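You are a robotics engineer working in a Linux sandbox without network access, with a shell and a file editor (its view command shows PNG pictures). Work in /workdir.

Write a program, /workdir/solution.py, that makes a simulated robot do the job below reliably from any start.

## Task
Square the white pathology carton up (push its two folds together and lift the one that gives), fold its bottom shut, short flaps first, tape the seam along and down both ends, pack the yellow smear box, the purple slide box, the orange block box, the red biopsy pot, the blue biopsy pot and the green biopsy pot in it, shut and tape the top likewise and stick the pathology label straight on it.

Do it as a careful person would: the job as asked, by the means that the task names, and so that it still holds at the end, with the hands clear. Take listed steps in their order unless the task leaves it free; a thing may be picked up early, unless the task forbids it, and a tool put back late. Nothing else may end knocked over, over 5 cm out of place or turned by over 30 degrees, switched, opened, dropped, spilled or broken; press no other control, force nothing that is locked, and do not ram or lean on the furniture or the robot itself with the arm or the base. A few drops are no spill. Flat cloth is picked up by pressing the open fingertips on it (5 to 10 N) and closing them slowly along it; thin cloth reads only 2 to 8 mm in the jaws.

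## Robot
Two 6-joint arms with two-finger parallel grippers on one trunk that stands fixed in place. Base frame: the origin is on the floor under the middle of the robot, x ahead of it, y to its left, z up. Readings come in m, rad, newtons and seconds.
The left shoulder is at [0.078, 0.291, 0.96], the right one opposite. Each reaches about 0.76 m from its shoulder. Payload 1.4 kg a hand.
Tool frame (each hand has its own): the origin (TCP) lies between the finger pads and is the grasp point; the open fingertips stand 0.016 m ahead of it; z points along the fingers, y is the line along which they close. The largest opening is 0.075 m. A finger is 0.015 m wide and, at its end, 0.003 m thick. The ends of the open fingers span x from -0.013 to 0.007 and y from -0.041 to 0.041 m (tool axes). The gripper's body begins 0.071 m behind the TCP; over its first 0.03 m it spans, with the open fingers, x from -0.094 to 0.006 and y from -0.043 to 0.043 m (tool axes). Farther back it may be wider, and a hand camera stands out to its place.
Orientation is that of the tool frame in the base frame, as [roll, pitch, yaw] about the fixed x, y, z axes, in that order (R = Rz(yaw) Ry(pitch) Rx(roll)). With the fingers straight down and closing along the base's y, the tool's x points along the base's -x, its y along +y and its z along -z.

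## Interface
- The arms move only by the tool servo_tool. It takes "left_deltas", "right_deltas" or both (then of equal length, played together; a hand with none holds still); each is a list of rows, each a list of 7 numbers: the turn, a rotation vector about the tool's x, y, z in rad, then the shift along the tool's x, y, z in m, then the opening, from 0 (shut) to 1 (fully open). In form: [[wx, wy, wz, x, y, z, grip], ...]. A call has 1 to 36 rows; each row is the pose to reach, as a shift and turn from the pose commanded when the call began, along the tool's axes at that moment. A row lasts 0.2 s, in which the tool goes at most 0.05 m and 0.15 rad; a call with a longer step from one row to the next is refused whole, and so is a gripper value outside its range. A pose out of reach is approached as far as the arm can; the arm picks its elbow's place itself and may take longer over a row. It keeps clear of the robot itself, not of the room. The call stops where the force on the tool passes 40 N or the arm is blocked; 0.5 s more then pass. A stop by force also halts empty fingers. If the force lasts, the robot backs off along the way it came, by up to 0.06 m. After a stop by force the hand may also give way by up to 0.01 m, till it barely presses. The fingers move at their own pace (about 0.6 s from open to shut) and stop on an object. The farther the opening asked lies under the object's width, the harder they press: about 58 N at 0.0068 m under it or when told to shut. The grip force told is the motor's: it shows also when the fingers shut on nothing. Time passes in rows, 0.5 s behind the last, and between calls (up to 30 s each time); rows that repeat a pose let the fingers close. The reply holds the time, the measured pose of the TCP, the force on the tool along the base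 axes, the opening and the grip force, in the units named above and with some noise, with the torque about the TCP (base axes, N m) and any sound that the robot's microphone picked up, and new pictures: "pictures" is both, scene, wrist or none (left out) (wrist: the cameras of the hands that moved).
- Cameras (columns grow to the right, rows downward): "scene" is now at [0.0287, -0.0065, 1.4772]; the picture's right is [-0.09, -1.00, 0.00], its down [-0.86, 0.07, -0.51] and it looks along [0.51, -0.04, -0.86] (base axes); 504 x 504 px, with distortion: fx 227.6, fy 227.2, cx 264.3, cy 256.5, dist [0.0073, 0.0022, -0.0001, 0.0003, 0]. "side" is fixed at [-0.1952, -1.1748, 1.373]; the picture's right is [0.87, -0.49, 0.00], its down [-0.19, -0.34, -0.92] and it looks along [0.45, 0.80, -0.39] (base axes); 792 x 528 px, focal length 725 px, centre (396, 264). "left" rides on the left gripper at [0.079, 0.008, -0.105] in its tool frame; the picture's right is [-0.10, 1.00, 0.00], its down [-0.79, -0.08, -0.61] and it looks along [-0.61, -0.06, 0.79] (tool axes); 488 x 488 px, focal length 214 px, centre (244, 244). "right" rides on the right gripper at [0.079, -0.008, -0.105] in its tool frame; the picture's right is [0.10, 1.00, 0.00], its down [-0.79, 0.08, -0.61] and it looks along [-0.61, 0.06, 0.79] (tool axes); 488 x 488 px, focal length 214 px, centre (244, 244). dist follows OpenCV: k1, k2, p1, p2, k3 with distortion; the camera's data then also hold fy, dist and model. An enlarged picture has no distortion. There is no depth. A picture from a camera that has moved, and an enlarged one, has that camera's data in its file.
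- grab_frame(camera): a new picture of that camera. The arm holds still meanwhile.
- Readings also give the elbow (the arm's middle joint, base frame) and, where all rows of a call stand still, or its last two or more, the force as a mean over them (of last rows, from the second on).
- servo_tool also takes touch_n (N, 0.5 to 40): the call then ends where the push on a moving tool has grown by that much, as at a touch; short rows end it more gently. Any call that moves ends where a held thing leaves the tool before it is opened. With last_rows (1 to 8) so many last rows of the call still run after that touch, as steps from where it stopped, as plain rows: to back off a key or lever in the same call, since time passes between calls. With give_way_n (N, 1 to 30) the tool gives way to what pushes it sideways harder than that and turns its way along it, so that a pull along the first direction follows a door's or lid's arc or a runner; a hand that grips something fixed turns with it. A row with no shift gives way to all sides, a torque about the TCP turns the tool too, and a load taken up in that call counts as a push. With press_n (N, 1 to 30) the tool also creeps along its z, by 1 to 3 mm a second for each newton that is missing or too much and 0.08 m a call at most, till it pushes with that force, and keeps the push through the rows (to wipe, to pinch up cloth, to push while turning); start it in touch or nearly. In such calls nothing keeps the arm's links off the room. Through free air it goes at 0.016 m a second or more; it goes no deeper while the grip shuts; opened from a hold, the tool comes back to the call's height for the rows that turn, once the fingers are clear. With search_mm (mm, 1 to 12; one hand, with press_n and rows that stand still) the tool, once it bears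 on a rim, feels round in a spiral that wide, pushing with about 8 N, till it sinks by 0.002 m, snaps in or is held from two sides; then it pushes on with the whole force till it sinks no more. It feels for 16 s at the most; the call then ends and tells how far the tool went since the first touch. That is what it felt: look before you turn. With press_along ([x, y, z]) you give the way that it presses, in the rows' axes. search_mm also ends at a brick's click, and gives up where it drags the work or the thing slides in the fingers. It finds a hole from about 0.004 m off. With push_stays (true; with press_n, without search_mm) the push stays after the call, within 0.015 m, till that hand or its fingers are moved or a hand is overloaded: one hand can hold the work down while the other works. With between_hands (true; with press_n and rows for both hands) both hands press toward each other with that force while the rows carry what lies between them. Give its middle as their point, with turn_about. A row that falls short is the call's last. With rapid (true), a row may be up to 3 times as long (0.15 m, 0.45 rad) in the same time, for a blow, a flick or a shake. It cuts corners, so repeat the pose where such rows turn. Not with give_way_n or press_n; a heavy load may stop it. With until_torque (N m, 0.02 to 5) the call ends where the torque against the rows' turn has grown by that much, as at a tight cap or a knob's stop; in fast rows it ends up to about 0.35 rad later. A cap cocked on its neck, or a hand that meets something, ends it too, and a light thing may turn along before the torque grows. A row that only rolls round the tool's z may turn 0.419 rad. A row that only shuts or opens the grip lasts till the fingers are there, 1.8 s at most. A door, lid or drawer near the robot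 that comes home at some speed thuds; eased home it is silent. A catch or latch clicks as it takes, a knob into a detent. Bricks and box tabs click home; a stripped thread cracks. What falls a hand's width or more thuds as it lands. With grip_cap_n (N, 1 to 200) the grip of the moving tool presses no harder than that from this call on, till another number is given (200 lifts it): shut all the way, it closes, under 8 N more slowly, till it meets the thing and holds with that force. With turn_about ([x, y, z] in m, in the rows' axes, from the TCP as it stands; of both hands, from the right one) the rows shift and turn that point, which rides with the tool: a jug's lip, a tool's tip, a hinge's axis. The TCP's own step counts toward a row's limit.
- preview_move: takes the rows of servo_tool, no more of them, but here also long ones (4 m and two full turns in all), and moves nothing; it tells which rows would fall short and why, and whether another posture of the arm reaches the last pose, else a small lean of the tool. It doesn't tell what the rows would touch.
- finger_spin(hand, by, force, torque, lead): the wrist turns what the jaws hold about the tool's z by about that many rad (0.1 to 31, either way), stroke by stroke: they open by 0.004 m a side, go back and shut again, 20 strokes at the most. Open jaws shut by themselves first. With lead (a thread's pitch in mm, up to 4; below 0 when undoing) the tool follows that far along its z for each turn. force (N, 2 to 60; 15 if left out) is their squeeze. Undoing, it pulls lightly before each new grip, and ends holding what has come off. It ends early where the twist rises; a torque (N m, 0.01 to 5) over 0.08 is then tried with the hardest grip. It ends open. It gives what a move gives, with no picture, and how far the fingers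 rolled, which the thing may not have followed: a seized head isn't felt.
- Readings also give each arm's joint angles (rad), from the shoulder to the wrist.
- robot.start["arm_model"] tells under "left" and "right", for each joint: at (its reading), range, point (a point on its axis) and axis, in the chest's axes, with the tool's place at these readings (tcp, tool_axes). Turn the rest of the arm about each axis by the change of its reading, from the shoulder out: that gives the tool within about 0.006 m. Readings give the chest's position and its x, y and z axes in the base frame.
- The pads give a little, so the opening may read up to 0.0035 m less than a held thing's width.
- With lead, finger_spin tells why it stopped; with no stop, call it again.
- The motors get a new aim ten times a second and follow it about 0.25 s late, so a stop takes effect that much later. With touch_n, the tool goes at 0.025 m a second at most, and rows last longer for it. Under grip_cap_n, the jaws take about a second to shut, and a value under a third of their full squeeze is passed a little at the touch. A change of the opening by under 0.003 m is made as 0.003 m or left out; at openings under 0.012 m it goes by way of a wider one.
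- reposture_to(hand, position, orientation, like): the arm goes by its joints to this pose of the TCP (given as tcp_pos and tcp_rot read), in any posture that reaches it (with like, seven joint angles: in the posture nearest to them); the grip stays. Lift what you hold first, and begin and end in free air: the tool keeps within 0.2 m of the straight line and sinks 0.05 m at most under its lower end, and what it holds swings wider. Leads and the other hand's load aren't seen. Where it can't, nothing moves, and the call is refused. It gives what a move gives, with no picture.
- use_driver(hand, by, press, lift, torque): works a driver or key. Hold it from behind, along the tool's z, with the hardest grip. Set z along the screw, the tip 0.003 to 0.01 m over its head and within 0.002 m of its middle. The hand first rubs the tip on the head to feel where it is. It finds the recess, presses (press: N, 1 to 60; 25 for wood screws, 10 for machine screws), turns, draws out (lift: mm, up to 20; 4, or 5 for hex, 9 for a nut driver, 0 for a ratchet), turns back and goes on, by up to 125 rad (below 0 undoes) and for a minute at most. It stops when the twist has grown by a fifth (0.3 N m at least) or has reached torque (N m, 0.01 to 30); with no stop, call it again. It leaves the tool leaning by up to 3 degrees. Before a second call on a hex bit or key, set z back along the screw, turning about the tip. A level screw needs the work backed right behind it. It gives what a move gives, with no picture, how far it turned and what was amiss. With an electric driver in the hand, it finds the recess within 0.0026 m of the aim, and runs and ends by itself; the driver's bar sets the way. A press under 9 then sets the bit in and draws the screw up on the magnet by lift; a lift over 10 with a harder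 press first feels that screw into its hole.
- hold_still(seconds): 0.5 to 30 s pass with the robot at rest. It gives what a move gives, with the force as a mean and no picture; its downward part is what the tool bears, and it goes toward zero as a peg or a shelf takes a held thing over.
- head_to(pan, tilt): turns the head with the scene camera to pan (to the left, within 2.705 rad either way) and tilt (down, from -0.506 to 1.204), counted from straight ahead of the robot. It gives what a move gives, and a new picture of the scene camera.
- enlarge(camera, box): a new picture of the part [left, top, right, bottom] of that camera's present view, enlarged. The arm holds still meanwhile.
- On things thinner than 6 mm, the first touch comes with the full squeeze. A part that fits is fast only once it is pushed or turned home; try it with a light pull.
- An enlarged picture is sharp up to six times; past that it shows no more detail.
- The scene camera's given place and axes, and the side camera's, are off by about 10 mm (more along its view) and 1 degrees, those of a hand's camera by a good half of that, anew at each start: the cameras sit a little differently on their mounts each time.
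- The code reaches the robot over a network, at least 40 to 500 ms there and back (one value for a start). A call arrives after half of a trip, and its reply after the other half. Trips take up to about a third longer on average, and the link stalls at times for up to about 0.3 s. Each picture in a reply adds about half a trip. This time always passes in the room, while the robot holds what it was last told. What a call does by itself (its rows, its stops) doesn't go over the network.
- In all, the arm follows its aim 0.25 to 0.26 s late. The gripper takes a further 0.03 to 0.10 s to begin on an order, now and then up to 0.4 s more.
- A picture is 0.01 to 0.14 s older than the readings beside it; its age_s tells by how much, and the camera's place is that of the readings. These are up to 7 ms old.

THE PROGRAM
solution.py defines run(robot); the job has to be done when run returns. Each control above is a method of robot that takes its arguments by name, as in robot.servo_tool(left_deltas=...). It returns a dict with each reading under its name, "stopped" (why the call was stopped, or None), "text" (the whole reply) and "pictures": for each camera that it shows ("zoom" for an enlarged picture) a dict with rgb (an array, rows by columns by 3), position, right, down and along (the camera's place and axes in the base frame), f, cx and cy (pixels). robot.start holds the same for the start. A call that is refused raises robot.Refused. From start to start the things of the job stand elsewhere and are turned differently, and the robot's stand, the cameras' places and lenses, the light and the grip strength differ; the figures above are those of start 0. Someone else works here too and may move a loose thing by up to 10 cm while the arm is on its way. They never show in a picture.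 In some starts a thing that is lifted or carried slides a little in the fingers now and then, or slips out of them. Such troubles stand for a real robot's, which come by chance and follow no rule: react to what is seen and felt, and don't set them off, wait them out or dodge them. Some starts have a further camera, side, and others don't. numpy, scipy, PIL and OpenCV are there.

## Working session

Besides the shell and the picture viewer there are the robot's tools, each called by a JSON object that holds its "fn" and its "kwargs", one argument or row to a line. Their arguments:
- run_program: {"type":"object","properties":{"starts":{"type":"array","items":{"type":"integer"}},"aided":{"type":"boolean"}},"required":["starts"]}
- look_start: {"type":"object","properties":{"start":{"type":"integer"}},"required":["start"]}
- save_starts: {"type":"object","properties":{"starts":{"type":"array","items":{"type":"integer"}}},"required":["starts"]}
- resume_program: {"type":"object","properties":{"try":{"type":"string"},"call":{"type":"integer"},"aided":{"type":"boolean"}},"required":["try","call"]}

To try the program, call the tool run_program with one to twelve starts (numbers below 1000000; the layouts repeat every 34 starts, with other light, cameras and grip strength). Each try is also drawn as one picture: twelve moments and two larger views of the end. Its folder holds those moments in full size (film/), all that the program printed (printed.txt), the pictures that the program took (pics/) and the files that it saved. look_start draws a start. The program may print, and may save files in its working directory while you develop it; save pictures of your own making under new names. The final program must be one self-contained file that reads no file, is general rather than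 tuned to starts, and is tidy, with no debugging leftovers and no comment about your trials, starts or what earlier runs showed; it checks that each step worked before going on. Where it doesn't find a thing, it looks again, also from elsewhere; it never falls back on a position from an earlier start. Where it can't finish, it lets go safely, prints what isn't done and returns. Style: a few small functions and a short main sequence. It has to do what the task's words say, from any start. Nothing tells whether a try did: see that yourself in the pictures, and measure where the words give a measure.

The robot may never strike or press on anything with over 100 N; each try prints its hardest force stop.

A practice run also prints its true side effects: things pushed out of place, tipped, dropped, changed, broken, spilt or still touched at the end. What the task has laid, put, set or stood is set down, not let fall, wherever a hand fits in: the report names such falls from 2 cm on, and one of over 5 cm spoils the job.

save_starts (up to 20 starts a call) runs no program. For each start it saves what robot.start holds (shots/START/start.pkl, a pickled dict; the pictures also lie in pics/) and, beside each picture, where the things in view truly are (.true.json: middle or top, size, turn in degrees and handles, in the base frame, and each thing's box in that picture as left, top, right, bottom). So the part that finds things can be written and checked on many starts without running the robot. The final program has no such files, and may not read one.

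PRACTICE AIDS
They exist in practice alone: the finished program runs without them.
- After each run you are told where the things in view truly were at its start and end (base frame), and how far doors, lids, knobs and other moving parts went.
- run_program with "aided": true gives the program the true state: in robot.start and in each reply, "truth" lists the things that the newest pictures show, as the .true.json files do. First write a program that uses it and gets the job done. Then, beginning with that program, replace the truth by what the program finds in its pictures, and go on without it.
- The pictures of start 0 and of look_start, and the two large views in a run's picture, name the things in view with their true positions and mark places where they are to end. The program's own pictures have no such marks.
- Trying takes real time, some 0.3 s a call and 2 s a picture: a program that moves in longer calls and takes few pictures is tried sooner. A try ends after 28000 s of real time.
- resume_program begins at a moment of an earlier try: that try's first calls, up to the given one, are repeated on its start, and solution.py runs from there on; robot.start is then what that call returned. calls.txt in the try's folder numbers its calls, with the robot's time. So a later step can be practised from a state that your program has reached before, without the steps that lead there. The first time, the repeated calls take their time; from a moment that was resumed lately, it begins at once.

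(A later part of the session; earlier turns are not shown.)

```bash
cd /workdir; cat src/b_eyes.py; cat src/b_scene.py
```

```text
# ---------------------------------------------------------------- pictures

def outline(*polygons):
    """The sides of polygons, as segments."""
    return np.concatenate([np.stack([p, np.roll(p, -1, 0)], 1) for p in map(np.asarray, polygons)])


def rectangle(centre, a, b):
    return np.asarray(centre) + np.array([[-1, -1], [1, -1], [1, 1], [-1, 1]]) @ np.array([a, b])


def circle(centre, radius, axes=np.eye(3), count=24):
    angles = np.arange(count) * 360 / count
    return centre + radius * np.column_stack([cosd(angles), sind(angles)]) @ axes.T[:2]


class View:
    """A picture and its camera. mount is the camera's own shift and turn; blind holds the spheres that cover the arms."""

    def __init__(self, picture, mount, blind=beads()):
        self.given = np.array(picture['position']), np.column_stack([picture[k] for k in ('right', 'down', 'along')])
        self.focal = np.array([picture['f'], picture.get('fy', picture['f'])])
        self.centre = np.array([picture['cx'], picture['cy']]) - 0.5
        self.rgb, self.blind = picture['rgb'].astype(np.float32), blind
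        self.tone = cv2.GaussianBlur(np.log(self.rgb + 15), (0, 0), 0.8)
        self.place(mount)

    def place(self, mount):
        eye, axes = self.given
        self.eye, self.axes = eye + axes @ mount[:3], axes @ turn(mount[3:])

    def project(self, points):
        local = (points - self.eye) @ self.axes
        return self.centre + self.focal * local[..., :2] / local[..., 2:]

    def on_level(self, pixels, z):
        rays = np.concatenate([(pixels - self.centre) / self.focal, np.ones(np.shape(pixels)[:-1] + (1,))], -1) @ self.axes.T
        return self.eye + rays * (z - self.eye[2]) / rays[..., 2:]

    def pixel_size(self, point):
        return (point - self.eye) @ self.axes[:, 2] / self.focal[0]

    def sample(self, image, pixels, border=cv2.BORDER_REPLICATE):
        flat = pixels.reshape(len(pixels), -1, 2).astype(np.float32)
        return cv2.remap(image, flat, None, cv2.INTER_LINEAR, borderMode=border).reshape(pixels.shape[:-1] + image.shape[2:])

    def shows(self, points, panels=np.zeros((0, 4, 3))):
        """Which points lie in the picture, and behind neither an arm nor one of these parallelograms."""
        pixels, rays = self.project(points), points - self.eye
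        seen = ((pixels > 3) & (pixels < np.array(self.rgb.shape[1::-1]) - 4)).all(-1)
        far, spheres = np.linalg.norm(rays, axis=1)[:, None], self.blind[:, :3] - self.eye
        along = rays @ spheres.T / far
        seen &= ~(((spheres ** 2).sum(1) - along ** 2 < self.blind[:, 3] ** 2) & (along < far + self.blind[:, 3])).any(1)
        for corner, a, _, b in panels:
            basis = np.linalg.inv(np.column_stack([a - corner, b - corner, unit(np.cross(a - corner, b - corner))]))
            start, step = basis @ (self.eye - corner), rays @ basis.T
            t = -start[2] / step[:, 2]
            hit = start[:2] + t[:, None] * step[:, :2]
            seen &= ~((t > 0) & (t < 1 - 0.004 / far[:, 0]) & ((hit > -0.01) & (hit < 1.01)).all(1))
        return seen

    def marks(self, segments, panels):
        """Visible places on the segments: their segment, how far along it they lie, and the normal in the picture."""
        ends = self.project(segments)
        runs = ends[:, 1] - ends[:, 0]
        lengths = np.linalg.norm(runs, axis=1) + 1e-9
        counts = np.ceil(lengths / 9).astype(int)
        index = np.repeat(np.arange(len(segments)), counts)
        share = np.concatenate([(np.arange(n) + 0.5) / n for n in counts])[:, None]
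        seen = self.shows(between(segments, index, share), panels)
        return index[seen], share[seen], (runs / lengths[:, None])[index[seen]] @ np.array([[0, 1], [-1, 0]])

    def edges(self, pixels, normals, reach):
        """For each place, how many pixels along its normal the best edge lies, and how strong that is."""
        steps = np.arange(-reach - 2, reach + 3)
        across = pixels[:, None] + steps[:, None] * normals[:, None]
        profile = np.mean([self.sample(self.tone, across + k * normals[:, None, ::-1] * [1, -1]) for k in (-2, 0, 2)], 0)
        slope = np.linalg.norm(profile[:, 2:] - profile[:, :-2], axis=-1)
        before, here, after = slope[:, :-2], slope[:, 1:-1], slope[:, 2:]
        best = ((here >= before) * (here >= after) * np.sqrt(here) * np.exp(-(steps[2:-2] / reach) ** 2)).argmax(1)
        before, here, after = (a[np.arange(len(best)), best] for a in (before, here, after))
        peak = (here >= before) & (here >= after)
        return best - reach + peak * 0.5 * (after - before) / (np.abs(2 * here - before - after) + 1e-6), here * peak

    def support(self, segments, panels, part):
        """How many places on a part of a wire model lie on clear edges, less half of those that do not."""
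        index, share, normals = self.marks(segments[part], panels)
        if not len(index):
            return 0
        strength = self.edges(self.project(between(segments[part], index, share)), normals, 2)[1]
        return (np.clip(strength / 0.15, 0, 1.2) - 0.2).sum()

    def search(self, shape, guess, span, swing):
        """The place (x, y, angle, ...) within span and swing of the guess where most of a wire model lies on edges."""
        step = max(0.004, span / 24)
        blur = step / self.pixel_size(np.r_[guess[:2], 0.8])
        dx, dy = (cv2.Sobel(self.tone, -1, *order) / 4 for order in ((1, 0), (0, 1)))
        maps = [np.clip(np.linalg.norm(dx * cosd(a) + dy * sind(a), axis=-1) / 0.08 - 0.4, 0, 1) *
                (np.linalg.norm(dx * cosd(a) + dy * sind(a), axis=-1) > 1.8 * np.linalg.norm(dx * sind(a) - dy * cosd(a), axis=-1))
                for a in range(0, 180, 15)]
        maps = np.array([cv2.GaussianBlur(cv2.dilate(cv2.medianBlur(m.astype(np.float32), 3), np.ones((1 + int(blur),) * 2)), (0, 0), blur / 2) for m in maps])
        maps[:, [0, -1]] = maps[:, :, [0, -1]] = 0
        line = np.arange(-span, span + step / 2, step)
        shifts = np.stack(np.meshgrid(line, line, [0]), -1).reshape(-1, 1, 3)
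        found = []
        for angle in guess[2] + np.arange(-swing, swing + 1, 3):
            values = np.r_[guess[:2], angle, guess[3:]]
            segments, panels = shape(values)
            index, share, normals = self.marks(segments, panels)
            pixels = np.clip(self.project(between(segments, index, share) + shifts).round().astype(int), 0, np.array(maps.shape[:0:-1]) - 1)
            scores = maps[np.round(bearing(normals.T) / 15).astype(int) % 12, pixels[..., 1], pixels[..., 0]].sum(1) / (len(index) + 20)
            values[:2] += shifts[scores.argmax(), 0, :2]
            found.append((scores.max(), values))
        return max(found, key=lambda pair: pair[0])[1]


def between(segments, index, share):
    return segments[index, 0] * (1 - share) + segments[index, 1] * share


def fit(shape, guess, spread, views, reaches=(10, 6, 4, 3)):
    """Draw a wire model onto the edges in the views. Gives its values, and for each segment its places seen and those found."""
    values, spread = np.array(guess, float), np.array(spread, float)
    for reach in reaches:
        segments, panels = shape(values)
        marks = [(view, *view.marks(segments, panels)) for view in views]
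        marks = [mark for mark in marks if len(mark[1])]
        if not marks:
            return values, np.zeros(len(segments)), np.zeros(len(segments))
        wanted, strength = np.hstack([view.edges(view.project(between(segments, i, s)), n, reach) for view, i, s, n in marks])

        def across(x):
            segments = shape(x)[0]
            return np.concatenate([(view.project(between(segments, i, s)) * n).sum(1) for view, i, s, n in marks])

        slopes = np.column_stack([across(values + 0.01 * d) - across(values - 0.01 * d) for d in np.diag(spread)]) / 0.02
        trust, step = np.clip(strength / 0.06 - 0.5, 0, 1), np.zeros(len(values))
        for scale in np.geomspace(reach, reach / 4, 6):
            weighted = slopes.T * trust / (1 + ((wanted - slopes @ step) / scale) ** 2) ** 2 / 4
            step = np.linalg.solve(weighted @ slopes + np.eye(len(step)), weighted @ wanted + (guess - values) / spread)
        values = values + step * spread
    index = np.concatenate([mark[1] for mark in marks])
    found = (trust > 0.2) & (np.abs(wanted - slopes @ step) < 2)
    return values, np.bincount(index, minlength=len(segments)), np.bincount(index, found, len(segments))


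# ---------------------------------------------------------------- the things

NO_PANELS = np.zeros((0, 4, 3))
FAR, LEFT, NEAR, RIGHT = range(4)
UPTURNED, UPRIGHT, LYING = TABLE + 0.177, TABLE + 0.1025, TABLE + 0.0765
ITEMS = {'yellow smear box': (50, (0.08, 0.04, 0.022)), 'purple slide box': (270, (0.082, 0.034, 0.03)),
         'orange block box': (23, (0.062, 0.046, 0.034)), 'red biopsy pot': (0, (0.042, 0.042, 0.042)),
         'blue biopsy pot': (218, (0.042, 0.042, 0.042)), 'green biopsy pot': (138, (0.042, 0.042, 0.042))}


class Pose:
    """A place with level axes U and V, turned by angle."""

    def __init__(self, centre, angle, height):
        self.top, self.angle = np.r_[centre[:2], height], angle
        self.axes = yawed(angle)
        self.U, self.V, _ = self.axes.T

    @property
    def values(self):
        return np.r_[self.top[:2], self.angle]

    def at(self, u, v, z):
        return self.top + self.axes @ (u, v, z)

    def moved(self, u, v, z=0, angle=0):
        return Pose(self.at(u, v, 0), self.angle + angle, self.top[2] + z)

    def off(self, other):
        return np.linalg.norm(self.top - other.top) + 0.002 * abs(wrap(self.angle - other.angle))

    def block(self, u, v, low, high):
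        return self.at(0, 0, (low + high) / 2), self.axes, np.array([u, v, (high - low) / 2])

    def spread(self, points):
        return self.top + np.asarray(points) @ self.axes.T


def placed(values, height, segments, panels=NO_PANELS):
    pose = Pose(values, values[2], height)
    return pose.spread(segments), pose.spread(panels)


def flat_wire(values):
    """The flat carton: U runs from its bottom flaps to its top flaps, V along its walls; last come the two slots."""
    slots = [[(0.055 * s, 0.035 + v, 0), (0.1265 * s, 0.035 + v, 0)] for s in (-1, 1) for v in (-0.003, 0.003)]
    return placed(values, TABLE + 0.009, np.vstack([outline(rectangle((0, 0, 0), (0.1265, 0, 0), (0, 0.183, 0))), slots]))


def carton_wire(values, height):
    """The squared carton, from its rim's middle (its body's when it lies, open end to the robot), skew and four flap angles."""
    skew, flaps = values[3], values[4:]
    rim = rectangle((0, 0, 0), 0.0765 * np.array([cosd(skew), sind(skew), 0]), (0, 0.1115, 0))[[1, 2, 3, 0]]
    drop = (0.177 if height == LYING else height - TABLE) * Z
    panels = []
    for a, b, angle in zip(rim, np.roll(rim, -1, 0), flaps):
        run = unit(b - a)
        out = 0.076 * (cosd(angle) * Z + sind(angle) * np.cross(Z, run))
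        panels += [[a + 0.003 * run, a + 0.003 * run + out, b - 0.003 * run + out, b - 0.003 * run], [a, a - drop, b - drop, b]]
    panels = np.array(panels)
    if height == LYING:
        panels = (panels + 0.0505 * Z) @ turn([0, np.pi / 2, 0])
    return placed(values, height, outline(*panels), panels)


def item_wire(values, size):
    if size[0] == size[1]:
        return placed(values, TABLE + 0.004 + size[2], outline(circle(0, size[0] / 2, count=16)))
    top = rectangle((0, 0, 0), (size[0] / 2, 0, 0), (0, size[1] / 2, 0))
    panels = np.array([top] + [[a, b, b - size[2] * Z, a - size[2] * Z] for a, b in outline(top)])
    return placed(values, TABLE + 0.004 + size[2], outline(*panels), panels)


def gun_wire(values):
    """The tape gun, from the middle of its handle: U points to the roller, and the roll is on the side of V."""
    rings = [circle(np.array([0.128, 0.026, 0.028]), r) for r in (0.054, 0.037)] + [circle(np.array([0.235, -0.034, 0.028]), 0.012, count=8)]
    return placed(values, TABLE + 0.029, outline(rectangle((0.007, 0, 0.013), (0.0645, 0, 0), (0, 0.0105, 0)), *rings))


def label_wire(values):
    """The label, whose free end points against U, and the top of its feeder."""
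    label = rectangle((0, 0, 0), (0.057, 0, 0), (0, 0.038, 0))
    return placed(values, TABLE + 0.075, np.vstack([outline(label), outline(rectangle((0.029, 0, 0), (0.055, 0, 0), (0, 0.059, 0)))[:3]]))


def hued(rgb, hue, within=14, least=0.42):
    h, s, v = np.moveaxis(cv2.cvtColor(rgb.reshape(1, -1, 3) / 255, cv2.COLOR_RGB2HSV).reshape(rgb.shape), -1, 0)
    return (np.abs(wrap(h - hue)) < within) & (s > least) & (v > 0.18)


def pale(rgb):
    """Pixels of the carton's colour."""
    return (rgb.min(-1) > 0.84 * rgb.max(-1)) & (rgb[..., 0] > 0.94 * rgb[..., 1]) & (rgb.max(-1) > 95)


class Scene:
    """What the head camera shows, and where the things were last seen."""
    CELL = 0.004
    GRID = np.stack(np.meshgrid(np.arange(0.1, 1.0, CELL), np.arange(-0.85, 0.85, CELL), [0], indexing='ij'), -1)[:, :, 0]

    def __init__(self, bot):
        self.bot, self.mount, self.gains = bot, np.zeros(6), np.ones(3)
        self.box = self.gun = self.label = None
        self.items = {}

    def view(self, picture):
        blind = np.vstack([np.column_stack(arm.body(arm.q)) + [0, 0, 0, 0.01] for arm in self.bot.arm.values()])
        return View(dict(picture, rgb=picture['rgb'] * self.gains), self.mount, blind)

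    def look(self, point, size, pan=None):
        """An enlarged picture of so many metres round a point."""
        way = np.asarray(point) - [0, 0, 1.48]
        tilt = min(1.2, np.arctan2(-way[2], np.hypot(*way[:2]) - 0.03))
        whole = self.view(self.bot.call('head_to', pan=float(np.radians(bearing(way)) if pan is None else pan), tilt=float(tilt))['pictures']['scene'])
        half = min(size / 2 / whole.pixel_size(point), len(whole.rgb) / 2 - 1)
        middle = np.clip(whole.project(np.array(point)), half, len(whole.rgb) - half)
        box = np.r_[middle - half, middle + half].astype(int).tolist()
        return self.view(self.bot.call('enlarge', camera='scene', box=box)['pictures']['zoom'])

    def plan(self, view, z):
        """The picture as seen from above, for things of this height."""
        return view.sample(view.rgb, view.project(self.GRID + z * Z), cv2.BORDER_CONSTANT)

    def cells(self, points):
        return np.round((points[..., :2] - self.GRID[0, 0, :2]) / self.CELL).astype(np.int32)

    def room(self, points):
        """How far points on the table lie from its edge and from the things that stay where they are."""
        i, j = np.moveaxis(np.clip(self.cells(points), 0, np.array(self.free.shape) - 1), -1, 0)
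        return self.free[i, j]

    def calibrate(self):
        """Find how the head camera sits on its mount from the outline of the robot's own platform, and its colour cast."""
        views = [self.look([0.1, y, 0.85], 0.9, pan) for y, pan in ((0.25, 1.3), (-0.25, -1.3), (0, 0))]

        def platform(mount):
            for view in views:
                view.place(mount)
            return outline(rectangle((0.0426, 0, 0.854), (0.1216, 0, 0), (0, 0.4354, 0))), NO_PANELS

        self.mount, seen, found = fit(platform, np.zeros(6), [0.02] * 3 + [0.03] * 3, views, (24, 16, 10, 6, 3, 3))
        if found.sum() < 0.5 * seen.sum():
            raise Trouble('the head camera cannot be calibrated')
        middle = self.plan(views[-1], TABLE)[70:150, 100:320]
        self.gains = np.array([137, 168, 157]) / np.median(middle[hued(middle, 145, 45, 0.09)], 0)

    def patches(self, mask, size):
        """The middles of the patches on the table that fill a square of this size best."""
        fill = cv2.blur((mask & self.table).astype(np.float32), (round(size / self.CELL) | 1,) * 2)
        fill = cv2.GaussianBlur(fill, (0, 0), 1.5)
        for _ in range(3):
            middle = self.GRID.reshape(-1, 3)[fill.argmax()]
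            if fill.max() > 0.15:
                yield middle[:2]
            fill[np.linalg.norm(self.GRID - middle, axis=-1) < size + 0.03] = 0

    def locate(self, name, wire, size, last, hints, proves, spread=()):
        """Fit a wire model where the thing was last; else at the hints from a wide picture, then again with the hands aside."""
        def guesses():
            if last is not None:
                yield last
            for pan in (0, 0.5):
                view = self.look([0.45, 0, TABLE], 1.6, pan)
                for hint in hints(view):
                    yield view.search(wire, *hint)
                self.bot.stand_aside()

        for guess in guesses():
            view = self.look(wire(guess)[0].mean((0, 1)), size)
            values, seen, found = fit(wire, view.search(wire, guess, 0.028, 9), [0.01, 0.01, 4, *spread], [view], (7, 4, 3))
            self.note(name, view, wire, values, seen, found)
            values = proves(view, values, found.sum() / (seen.sum() + 4))
            if values is not None:
                return values
        raise Trouble(f'the {name} is not seen')

    def find_flat(self):
        def hints(view):
            plan = self.plan(view, TABLE)
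            return [(np.r_[p, 0], 0.06, 90) for p in self.patches(pale(plan) & (plan.max(-1) > 140) & self.near, 0.25)]

        def proves(view, values, share):
            ways = [values, values + [0, 0, 180]]
            slots = [view.sample(view.tone, view.project(flat_wire(way)[0][4:].reshape(2, 4, 3).mean(1))).sum() for way in ways]
            return ways[np.argmin(slots)] if share > 0.65 else None

        values = self.locate('flat carton', flat_wire, 0.55, self.box and self.box.values, hints, proves)
        self.box = Pose(values, wrap(values[2]), TABLE)
        self.bot.things['carton'] = self.box.block(0.127, 0.186, 0, 0.012)
        return self.box

    def find_box(self, *flaps):
        """The squared carton, with its skew and the angles of its flaps, which are expected as given."""
        height = self.box.top[2]
        guess = np.r_[self.box.values, 0, flaps]

        def wire(values):
            return carton_wire(values, height)

        def proves(view, values, share):
            for k in range(4):
                tried = np.arange(-18, 110, 3)
                scores = [view.support(*wire(np.r_[values[:4 + k], a, values[5 + k:]]), slice(8 * k, 8 * k + 3)) for a in tried]
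                values[4 + k] = tried[np.argmax((np.array(scores) + 3) * (1 + np.exp(-((tried - flaps[k]) / 12) ** 2)))]
            values, seen, found = fit(wire, values, [0.005, 0.005, 2, 3, 3, 3, 3, 3], [view], (4, 3))
            self.note('carton', view, wire, values, seen, found)
            return values if found.sum() > 0.6 * (seen.sum() + 10) else None

        values = self.locate('carton', wire, 0.46, guess, lambda view: [(guess, 0.13, 45)], proves, (4, 8, 8, 8, 8))
        self.box = Pose(values, values[2], height)
        self.box.skew, self.box.flaps = values[3], values[4:]
        tall = 0.076 * cosd(min(values[4:]))
        self.bot.things['carton'] = self.box.block(*((0.127, 0.113, -0.08, 0.08) if height == LYING else (0.08, 0.113, -0.18, tall + 0.004)))
        return self.box

    def find_gun(self):
        def hints(view):
            hubs = self.patches(hued(self.plan(view, TABLE + 0.057), 0), 0.06)
            return [(np.r_[hub - (yawed(a) @ [0.128, 0.026, 0])[:2], a], 0.05, 24) for hub in list(hubs)[:1]
                    for a in [max(range(-180, 180, 6), key=lambda a: self.coloured(view, Pose(hub, a, TABLE + 0.04).moved(-0.12, -0.026), 0.06, 0.008, 0))]]

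        def proves(view, values, share):
            return values if share > 0.6 and self.coloured(view, Pose(values, values[2], TABLE + 0.042), 0.05, 0.006, 0) > 0.4 else None

        values = self.locate('tape gun', gun_wire, 0.42, self.gun and self.gun.values, hints, proves)
        self.expect_gun(Pose(values, values[2], TABLE + 0.029))
        return self.gun

    def expect_gun(self, gun):
        self.gun = gun
        self.bot.things['gun'] = gun.moved(0.16, 0.016).block(0.088, 0.063, -0.03, 0.03)
        self.bot.things['handle'] = gun.block(0.07, 0.011, -0.03, 0.015)

    def find_label(self):
        def hints(view):
            return [(np.r_[p, 0], 0.08, 180) for p in self.patches(self.plan(view, TABLE + 0.06).max(-1) < 80, 0.15)]

        values = self.locate('label', label_wire, 0.26, self.label and self.label.values, hints, lambda view, values, share: values if share > 0.65 else None)
        self.label = Pose(values, values[2], TABLE + 0.075)
        self.bot.things['feeder'] = self.label.moved(0.025, 0).block(0.06, 0.06, -0.075, 0)
        return self.label

    def find_item(self, name):
        hue, size = ITEMS[name]
        top, last = TABLE + 0.004 + size[2], self.items.get(name)

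        def hints(view):
            mask = hued(self.plan(view, top), hue, 11 + hue / 20, 0.35 if hue in (0, 138) else 0.2) & self.near
            mask &= distance(self.GRID + top * Z, self.gun.moved(0.09, 0.016).block(0.155, 0.063, -1, 1)) > 0.02
            return [(np.r_[p, 0], 0.024, 90 * (size[0] > size[1])) for p in self.patches(mask, size[1] + 0.01)]

        def proves(view, values, share):
            return values if share > 0.62 and self.coloured(view, Pose(values, values[2], top), 0.45 * size[0], 0.45 * size[1], hue) > 0.25 else None

        values = self.locate(name, lambda values: item_wire(values, size), 0.2, last and last.values, hints, proves)
        item = self.items[name] = Pose(values, values[2], top)
        self.bot.things[name] = item.block(size[0] / 2, size[1] / 2, -size[2], 0)
        return item

    def coloured(self, view, pose, u, v, hue):
        """How much of what shows of a level rectangle has this hue."""
        points = pose.spread(np.stack(np.meshgrid(np.linspace(-u, u, 9), np.linspace(-v, v, 9), [0]), -1).reshape(-1, 3))
        seen = view.shows(points)
        return hued(view.sample(view.rgb, view.project(points)), hue, 11 + hue / 20, 0.35 if hue in (0, 138) else 0.12)[seen].sum() / (seen.sum() + 4)

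    def survey(self):
        """Find the table, the things of the job, and what else stands on it."""
        view = self.look([0.45, 0, TABLE], 1.8, 0)
        plan = self.plan(view, TABLE)
        green = cv2.morphologyEx((hued(plan, 155, 28, 0.1) & ~hued(plan, 155, 28, 0.4)).astype(np.uint8), cv2.MORPH_OPEN, np.ones((3, 3)))
        parts = cv2.connectedComponents(green)[1]
        green = (parts == 1 + np.bincount(parts.ravel())[1:].argmax()).astype(np.uint8)
        self.table = cv2.fillConvexPoly(np.zeros_like(green), cv2.convexHull(cv2.findNonZero(green)), 1) > 0
        self.near = self.GRID[..., 0] < 0.72
        self.find_flat()
        self.home = self.find_gun()
        self.find_label()
        for name in ITEMS:
            self.find_item(name)
        for name in ('carton', 'gun', 'handle'):
            centre, axes, half = self.bot.things[name]
            corners = centre + (np.array(list(np.ndindex(2, 2, 2))) * 2 - 1) * (half + 0.012) @ axes.T
            cv2.fillConvexPoly(green, cv2.convexHull(self.cells(view.on_level(view.project(corners), TABLE))[:, ::-1].copy()), 1)
        self.free = self.CELL * cv2.distanceTransform(cv2.morphologyEx(green, cv2.MORPH_CLOSE, np.ones((3, 3))) | ~self.table, cv2.DIST_L2, 5)
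        self.inside = self.CELL * cv2.distanceTransform(self.table.astype(np.uint8), cv2.DIST_L2, 5)
```

```bash
cd /workdir; cat src/c_job.py
```

```text
# ---------------------------------------------------------------- the carton

TIP = np.array([-0.0035, 0, 0.016])
FOLDING, TAPING = 20, 47


def square_up(bot, scene):
    """Push the two folds together, lift the right one and fold it past square, as it springs back."""
    left, right = bot.arm['left'], bot.arm['right']
    flat = scene.find_flat()
    Y, X = flat.U, -flat.V
    left.tip, right.tip = np.array([0.002, -0.003, 0.016]), np.array([0.002, -0.0375, 0.016])
    Rl, Rr = lean(Y, X, 20), lean(Y, X, 20)
    Rl, Rr = turn(-np.radians(38) * Y) @ Rl, turn(np.radians(16) * Y) @ Rr
    pl, pr = flat.at(0.045, 0.120, 0.003), flat.at(0.045, -0.268, 0)
    bot.travel('left', pl + 0.06 * Z, Rl, 0)
    bot.travel('right', pr + 0.06 * Z, Rr, 1)
    bot.move({'left': [(pl + 0.02 * Z,)], 'right': [(pr + 0.02 * Z,)]})
    bot.settle()
    bot.move({h: [(p,), (p, None, None, -3 * Z)] for h, p in (('left', pl), ('right', pr))}, speed=0.03)
    pl[2], pr[2] = left.at[2], right.at[2] + 0.008
    bot.go('right', pr, push=NO_PUSH, speed=0.03)
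    bot.settle('right', within=0.0007, tries=3)
    bot.move({'left': [(pl + 0.008 * X,)], 'right': [(pr - 0.018 * X,)]}, speed=0.01)
    bot.move({'left': [(None, None, None, 4 * X - 2 * Z)], 'right': [(None, None, None, -4 * X)]}, speed=0.03)
    pr = right.at.copy()
    for force in range(8, 33, 4):
        up = min(0.025, (force - 4) * 0.003)
        along = force * (X + up / 0.37 * Z)
        bot.move({'left': [(None, None, None, along - 2 * Z)], 'right': [(pr + up * Z, None, None, -along)]}, speed=0.03)
        scene.note('squeeze', force)
        if force > 12 and scene.opening() > 5:
            break

    def fold(a):
        return pr + 0.15 * ((cosd(a) - 1) * X + sind(a) * Z) - 0.012 * Z

    bot.move({'left': [(None, None, None, 4 * X - 3 * Z)], 'right': [(fold(20), None, None, -4 * X)]}, speed=0.03)
    bot.move({'left': [(None, None, None, 2 * X - 3 * Z)],
              'right': [(fold(a), None, None, -2 * X - (a > 60) * 2 * Z) for a in range(20, 86, 5)]}, speed=0.06)
    bot.go('right', push=-X - 6 * Z)
    bot.move({'left': [(None, None, None, NO_PUSH), (left.goal - 0.03 * X + 0.04 * Z,), (left.goal - 0.1 * X + 0.12 * Z,)]})
    bot.move({'right': [(fold(a), None, None, -X - 5 * Z) for a in range(90, 141, 5)]}, speed=0.06)
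    bot.move({'right': [(fold(a), None, None, -3 * Z) for a in range(140, 84, -5)]}, speed=0.08)
    bot.move({'right': [(fold(85) + 0.005 * Z, None, None, NO_PUSH), (fold(75) + 0.012 * Z,), (fold(85) + 0.05 * (X + Z),)]}, speed=0.05)
    scene.box = Carton(flat.top, flat.angle, TABLE + 0.0765, lying=True)


def stand_up(bot, scene, rim):
    """Pinch the upper flap at the lying carton's near end, and stand the carton with that end up."""
    bot.things['carton'] = scene.box.block()
    bot.park()
    tube, arm, h = scene.find_tube(), bot.arm['right'], 'right'
    box = Carton(scene.spot(0.425), FOLDING, rim)

    def pinch(U, pitch):
        return frame(sind(pitch) * U - cosd(pitch) * Z, np.cross(U, Z))

    R = pinch(tube.U, 55)
    p = tube.at(-0.0505, 0, 0.0765) - 0.056 * R[:, 2]
    bot.travel(h, p - 0.05 * tube.U - 0.025 * Z, R, 1)
    bot.settle(h)
    bot.move({h: [(p - 0.025 * Z,), (p,)]}, speed=0.06)
    bot.go(h, grip=0, rest=7, grip_cap_n=20)

    def tilted(a, up):
        tall = rim - TABLE + 0.068
        p = box.at(0.153 * cosd(a) - tall * sind(a) - 0.0765, 0, TABLE - rim + tall * cosd(a) + 0.153 * sind(a) + up)
        return p, pinch(box.U, 25 - 0.25 * a)

    bot.move({h: [(p + 0.11 * Z,), tilted(20, 0.03)]}, speed=0.12)
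    scene.note('carried')
    bot.move({h: [tilted(20, -0.002)]}, speed=0.04)
    bot.go(h, grip=0.4, rest=2, grip_cap_n=200)
    bot.move({h: [tilted(a, -0.005) for a in (15, 8, 0)]}, speed=0.06)
    bot.go(h, arm.goal - 0.06 * arm.R[:, 2], grip=0.6)
    scene.box = box


def on_flap(hinge, inward, R, a, force, grip=0, radius=0.057):
    """The fingertip's waypoint for pressing a flap to a degrees from upright."""
    along, out = sind(a) * inward + cosd(a) * Z, sind(a) * Z - cosd(a) * inward
    gap = 0.002 + 0.0095 * abs(R[:, 0] @ out) + 0.003 * abs(R[:, 1] @ out)
    return hinge + radius * along + gap * out, R, grip, -force * out


def fold_short_flaps(bot, scene):
    """Plough each short flap in against the other hand, then fold both far past square, as they spring back."""
    for (h, side), (other, _) in zip(ENDS[::-1], ENDS):
        box = scene.find_box()
        U, n = box.U, -side * box.V
        for arm in bot.arm.values():
            arm.tip = TIP
        hinge, stop = box.at(0.012, 0.1115 * side, 0), box.at(0, -0.119 * side, -0.04)
        R = lean(n, U, 2.5 * side - 7.5, 25)
        Rs = lean(-n, U, 53, 15) if other == 'left' else lean(-n, U, 35, 20) @ yawed(180)
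        bot.travel(other, stop + 0.03 * n, Rs, 1)
        bot.travel(h, hinge - 0.075 * n + 0.035 * Z, R, 0)
        bot.go(other, stop, speed=0.1)
        bot.settle()
        plough = [(hinge - 0.045 * n + 0.033 * Z,), (hinge - 0.015 * n + 0.033 * Z, R, 0, 2.5 * n - 3 * Z), (hinge + 0.02 * n + 0.033 * Z,)]
        plough += [on_flap(hinge, n, R, 60, 4.5)] + [on_flap(hinge, n, lean(n, U, 0, 20), a, 4.5) for a in (75, 90)]
        bot.move({h: plough, other: [(stop, Rs, 1, -f * n) for f in (0, 2, 2, 1.5, 0.5, 0)]}, speed=0.04)
        scene.note('ploughed')
        bot.move({h: [on_flap(hinge, n, lean(n, U, 0, 20), a, 0) for a in (70, 50)] + [(hinge + 0.11 * Z - 0.03 * n, lean(n, U, 20, 30))],
                  other: [(stop,), (stop,), (stop + 0.04 * n + 0.03 * Z,)]}, speed=0.1)
    box = scene.find_box()

    def pressed(a, force, up=0):
        pitch = np.interp(a, [110, 135, 160], [38, 32, 19])
        return {h: on_flap(box.at(0.012, 0.1115 * s, up), -s * box.V, lean(-s * box.V, box.U, pitch, 17), a, force, radius=0.06) for h, s in ENDS}

    for h, (p, R, grip, _) in pressed(40, 0, 0.03).items():
        bot.travel(h, p, R, grip)
    bot.settle()
    down, up = [pressed(a, a / 24) for a in (90, 105, 120, 130)], [pressed(a, 0) for a in (110, 90, 75)]
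    bot.both([pressed(50, 0), pressed(70, 4)] + down, speed=0.05, rest=2)
    scene.note('overfolded')
    bot.both((up + down) * 2 + up + [pressed(75, 0, 0.085)], speed=0.1)


def pinched(box, side, a, back=0, down=0):
    """The left hand's waypoint for holding a long flap by its left end, folded to a degrees."""
    along = cosd(a) * Z - side * sind(a) * box.U
    R = frame(-cosd(25) * box.V - sind(25) * along, -along)
    return box.at(0.0765 * side, 0.084, 0) + 0.042 * along - back * R[:, 2], R, None, -down * Z


def pinch_flap(bot, box, side):
    bot.arm['left'].tip = TIP
    bot.travel('left', *pinched(box, side, 0, 0.06)[:2], 0.5)
    bot.settle('left')
    bot.move({'left': [pinched(box, side, 0)]}, speed=0.08)
    bot.go('left', grip=0, rest=6, grip_cap_n=30)


def leave_flap(bot, box, side, a):
    bot.go('left', grip=0.4, rest=3, grip_cap_n=200)
    bot.move({'left': [pinched(box, side, a, 0.06)]})


def shift_box(bot, scene, x, angle):
    """Pinch the far long flap and slide the carton to a new place."""
    bot.park('right')
    box = scene.find_box()
    scene.box = Carton(scene.spot(x), angle, box.top[2])
    pinch_flap(bot, box, 1)
    bot.move({'left': [pinched(scene.box, 1, 0)]}, speed=0.06, spin=0.3)
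    leave_flap(bot, scene.box, 1, 0)


def fold_long_flaps(bot, scene):
    """Fold each long flap with a pinch; for the first, the right fingers keep the short flaps out of its way."""
    bot.arm['right'].tip = TIP
    for side in (1, -1):
        bot.park('right')
        box = scene.find_box()
        pinch_flap(bot, box, side)
        if side == 1:
            bot.arm['right'].tip = TIP
            bot.travel('right', box.at(-0.012, 0, 0.1), lean(box.U, box.V, 36), 1)
            bot.go('right', box.at(-0.012, 0, 0.035))
            bot.settle('right')
            bot.go('right', box.at(-0.012, 0, -0.018), speed=0.05)
        bot.move({'left': [pinched(box, side, a, 0, 4) for a in (15, 30, 45)]}, speed=0.05, spin=0.4)
        if side == 1:
            bot.move({'right': [(box.at(-0.015, 0, 0.1),), (box.at(-0.06, -0.06, 0.13),)]})
        bot.move({'left': [pinched(box, side, a, 0, 4) for a in (60, 72, 83, 83)] + [pinched(box, side, a) for a in (65, 45)]}, spin=0.4)
        leave_flap(bot, box, side, 45)
    hold_shut(bot, scene)


def hold_shut(bot, scene):
    bot.park('right')
    box = scene.find_box()
    R = lean(-box.V, box.U, 38)
    bot.arm['left'].tip = TIP
    bot.travel('left', box.at(0, 0.06, 0.085), R, 1)
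    bot.settle('left')
    bot.move({'left': [(box.at(0, 0.06, 0.04),), (box.at(0, 0.06, 0.025), R, 0.9, -6 * Z), (box.at(0, 0.06, 0.01), R, 0.7, -18 * Z)]}, speed=0.04, rest=3)
    scene.note('held')


# ---------------------------------------------------------------- the tape

GRIPPED = np.diag([1., -1, -1])
DOWN = np.diag([-1., 1, -1])


def gun_shape(place, axes):
    """Spheres that cover the tape gun, for a tool that is at place on its handle with these axes."""
    roll = [((0.126 + 0.04 * cosd(a), 0.025 + 0.04 * sind(a), z) for z in (-0.015, 0.015)) for a in range(0, 360, 45)]
    shape = beads(((-0.05, 0, 0), (0.07, 0, 0), 0.015), ((0.2345, -0.034, -0.016), (0.2345, -0.034, 0.016), 0.013),
                  ((0.07, 0, -0.023), (0.23, -0.03, -0.023), 0.006), *[(*ends, 0.014) for ends in roll])
    return np.column_stack([(shape[:, :3] - [place, 0, 0]) @ axes, shape[:, 3]])


def take_gun(bot, scene, place, axes):
    arm = bot.arm['right']
    arm.tip = np.zeros(3)
    handle, heading = scene.find_gun()
    p, R = handle + place * yawed(heading)[:, 0], yawed(heading) @ axes
    bot.travel('right', p + 0.05 * Z, R, 0.9)
    bot.settle('right', tries=3)
    bot.go('right', p, speed=0.06)
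    bot.settle('right')
    bot.go('right', grip=0, rest=4, grip_cap_n=200)
    del bot.things['gun']
    arm.take(4.1, np.array([0.117 - place, 0.01, 0]) @ axes, gun_shape(place, axes))
    bot.go('right', p + 0.035 * Z, speed=0.08)


def lay_gun(bot, scene, place, axes, handle, heading):
    arm = bot.arm['right']
    arm.tip = np.zeros(3)
    p, R = handle + place * yawed(heading)[:, 0], yawed(heading) @ axes
    bot.travel('right', p + 0.035 * Z, R, speed=0.15)
    bot.settle('right')
    bot.go('right', p + 0.003 * Z, speed=0.05)
    arm.drop()
    bot.move({'right': [(p,), (p,), (p, R, 0.8), (p,), (p,), (p + 0.06 * Z,)]})
    scene.expect_gun(handle, heading)


def turn_gun(bot, scene):
    """Lay the gun so that the hand can take it the other way round, which the wrist needs for taping."""
    take_gun(bot, scene, 0.03, DOWN)
    lay_gun(bot, scene, 0.03, DOWN, *scene.gun_rest())


def return_gun(bot, scene):
    take_gun(bot, scene, 0.03, DOWN)
    lay_gun(bot, scene, 0.03, DOWN, *scene.gun_home)


def roll_along(bot, stops, into, force):
    """Roll the tape on along a face through the stops (p, R), at the depth that is felt."""
    arm = bot.arm['right']
    for p, R in stops:
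        bot.go('right', p + into * ((arm.goal - p) @ into), R, push=force * into, speed=0.04, rest=0)
        arm.learn(into)
        bot.note('roll', (arm.at - p) @ into)
        if abs((arm.goal - p) @ into) > 0.022:
            raise Trouble('the roller lost the carton')


def tape(bot, scene):
    """Run one strip up the right end, along the seam and down the left end, and cut it."""
    left, right = bot.arm['left'], bot.arm['right']
    take_gun(bot, scene, 0.04, GRIPPED)
    box = scene.find_box(shut=True)
    U, V = box.U, box.V
    right.tip = np.array([0.2345 - 0.04, -0.034, 0.002]) @ GRIPPED

    def gun(tilt):
        return np.column_stack([-Z, -V, -U]) @ yawed(tilt) @ GRIPPED

    def at(v, z):
        return box.at(-aside, v, z)

    aside = 0
    bot.travel('right', at(-0.165, -0.047), gun(-25), speed=0.18)
    bot.settle('right', tries=3)
    aside = scene.roller_aside()
    bot.go('right', at(-0.128, -0.05), speed=0.04)
    roll_along(bot, [(at(-0.125, z), gun(-25)) for z in (-0.05, -0.04, -0.03, -0.02, -0.01)], V, 7)
    p = right.goal
    bot.move({'right': [(p + 0.01 * Z, None, None, 4 * V), (p + 0.02 * Z, None, None, V), (p + 0.028 * Z + 0.008 * V, None, None, NO_PUSH),
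                        (p + 0.025 * Z + 0.022 * V,)]}, speed=0.03)
    roll_along(bot, [(at(-0.098, 0.014), gun(-25))], -Z, 3)
    roll_along(bot, [(at(v, 0.014), gun(-25)) for v in (-0.096, -0.08, -0.06, -0.04, -0.02)], -Z, 8)
    beside = lean(-V, U, 42, -22)
    bot.move({'left': [(None, None, None, NO_PUSH), (left.goal + 0.025 * Z,), (box.at(0.062, 0.0, 0.03) + 0.03 * V, beside, 0), (box.at(0.062, 0, 0.015),)]}, speed=0.08)
    bot.settle('left')
    bot.move({'left': [(box.at(0.062, 0, 0.003),), (None, None, None, -24 * Z)]}, speed=0.04)
    scene.note('beside')
    roll_along(bot, [(at(v, 0.014), gun(tilt)) for v, tilt in ((0, -20), (0.02, -10), (0.04, 0), (0.06, 15), (0.08, 30), (0.098, 42))], -Z, 8)
    p = right.goal
    bot.move({'right': [(p + 0.008 * V, None, None, -3 * Z), (p + 0.02 * V, None, None, NO_PUSH), (p + 0.036 * V - 0.006 * Z, gun(50)),
                        (p + 0.032 * V - 0.026 * Z, gun(54))]}, speed=0.03)
    roll_along(bot, [(at(0.125, -0.014), gun(54))], -V, 2)
    roll_along(bot, [(at(0.125, z), gun(54)) for z in (-0.014, -0.024, -0.034, -0.044, -0.052)], -V, 6)
    scene.note('rolled')
    for tilt in (45, 36, 28):
        bot.go('right', R=gun(tilt), push=-4 * V, spin=0.3)
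        scene.note('cut', tilt)
        if bot.heard('snap'):
            break
    bot.move({'right': [(None, None, None, NO_PUSH), (right.goal + 0.03 * V, gun(45)), (right.goal + 0.03 * V + 0.1 * Z, gun(20))]}, speed=0.08)
    scene.note('taped')
    bot.move({'left': [(None, None, None, NO_PUSH), (left.goal + 0.04 * (Z + U),)]})
    lay_gun(bot, scene, 0.04, GRIPPED, *scene.gun_rest())


def tip_over(bot, scene):
    """Lift the carton by the near top corners of its ends, between two finger pads, and let it down on its far side."""
    bot.park()
    box = scene.find_box(shut=True)
    goal = Carton(scene.spot(0.36), 8, TABLE)
    for h, s in ENDS:
        bot.arm[h].tip = np.array([-0.003, s * 0.0375, 0.016])

    def held(p, angle, pitch, gap=0, force=5):
        U, V, _ = yawed(angle).T
        ahead, behind = sind(pitch) * U - cosd(pitch) * Z, -cosd(pitch) * U - sind(pitch) * Z
        return {h: (p + s * (0.113 + gap) * V, frame(cosd(32) * ahead - s * sind(32) * V, behind), 1, -s * force * V) for h, s in ENDS}

    def corner(a):
        return goal.at(0.21 * sind(a - 40), 0, 0.21 * cosd(a - 40))

    start = box.at(-0.058, 0, -0.018)
    for h, (p, R, grip, _) in held(start, box.angle, 55, 0.02).items():
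        bot.travel(h, p + 0.015 * Z - 0.015 * box.U, R, grip)
    bot.both([held(start, box.angle, 55, 0.012, 0)], speed=0.06)
    bot.settle()
    bot.both([held(start, box.angle, 55, 0, 0), held(start, box.angle, 55)], speed=0.03)
    lift = [held(np.r_[(start + (corner(54) - start) * t)[:2], corner(min(54 * t, 40))[2] + 0.012], box.angle + (goal.angle - box.angle) * t, 55 - 40 * t)
            for t in np.linspace(0, 1, 7)[1:]]
    bot.both(lift + [held(corner(a), goal.angle, 15) for a in range(54, 91, 9)], speed=0.05)
    scene.note('tipped')
    bot.both([held(corner(90), goal.angle, 15, 0, 0), held(corner(90), goal.angle, 15, 0.02, 0), held(corner(90) + 0.06 * Z, goal.angle, 30, 0.04, 0)], speed=0.08)
    scene.box = Carton(goal.at(0.1265, 0, 0), goal.angle, TABLE + 0.0765, lying=True)


STEPS = [('square', square_up),
         ('stand', lambda bot, scene: stand_up(bot, scene, TABLE + 0.177)),
         ('shorts', fold_short_flaps),
         ('shift', lambda bot, scene: shift_box(bot, scene, 0.48, TAPING)),
         ('gunturn', turn_gun),
         ('longs', fold_long_flaps),
         ('tape', tape),
         ('tipover', tip_over),
         ('stand2', lambda bot, scene: stand_up(bot, scene, TABLE + 0.1025))]
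```

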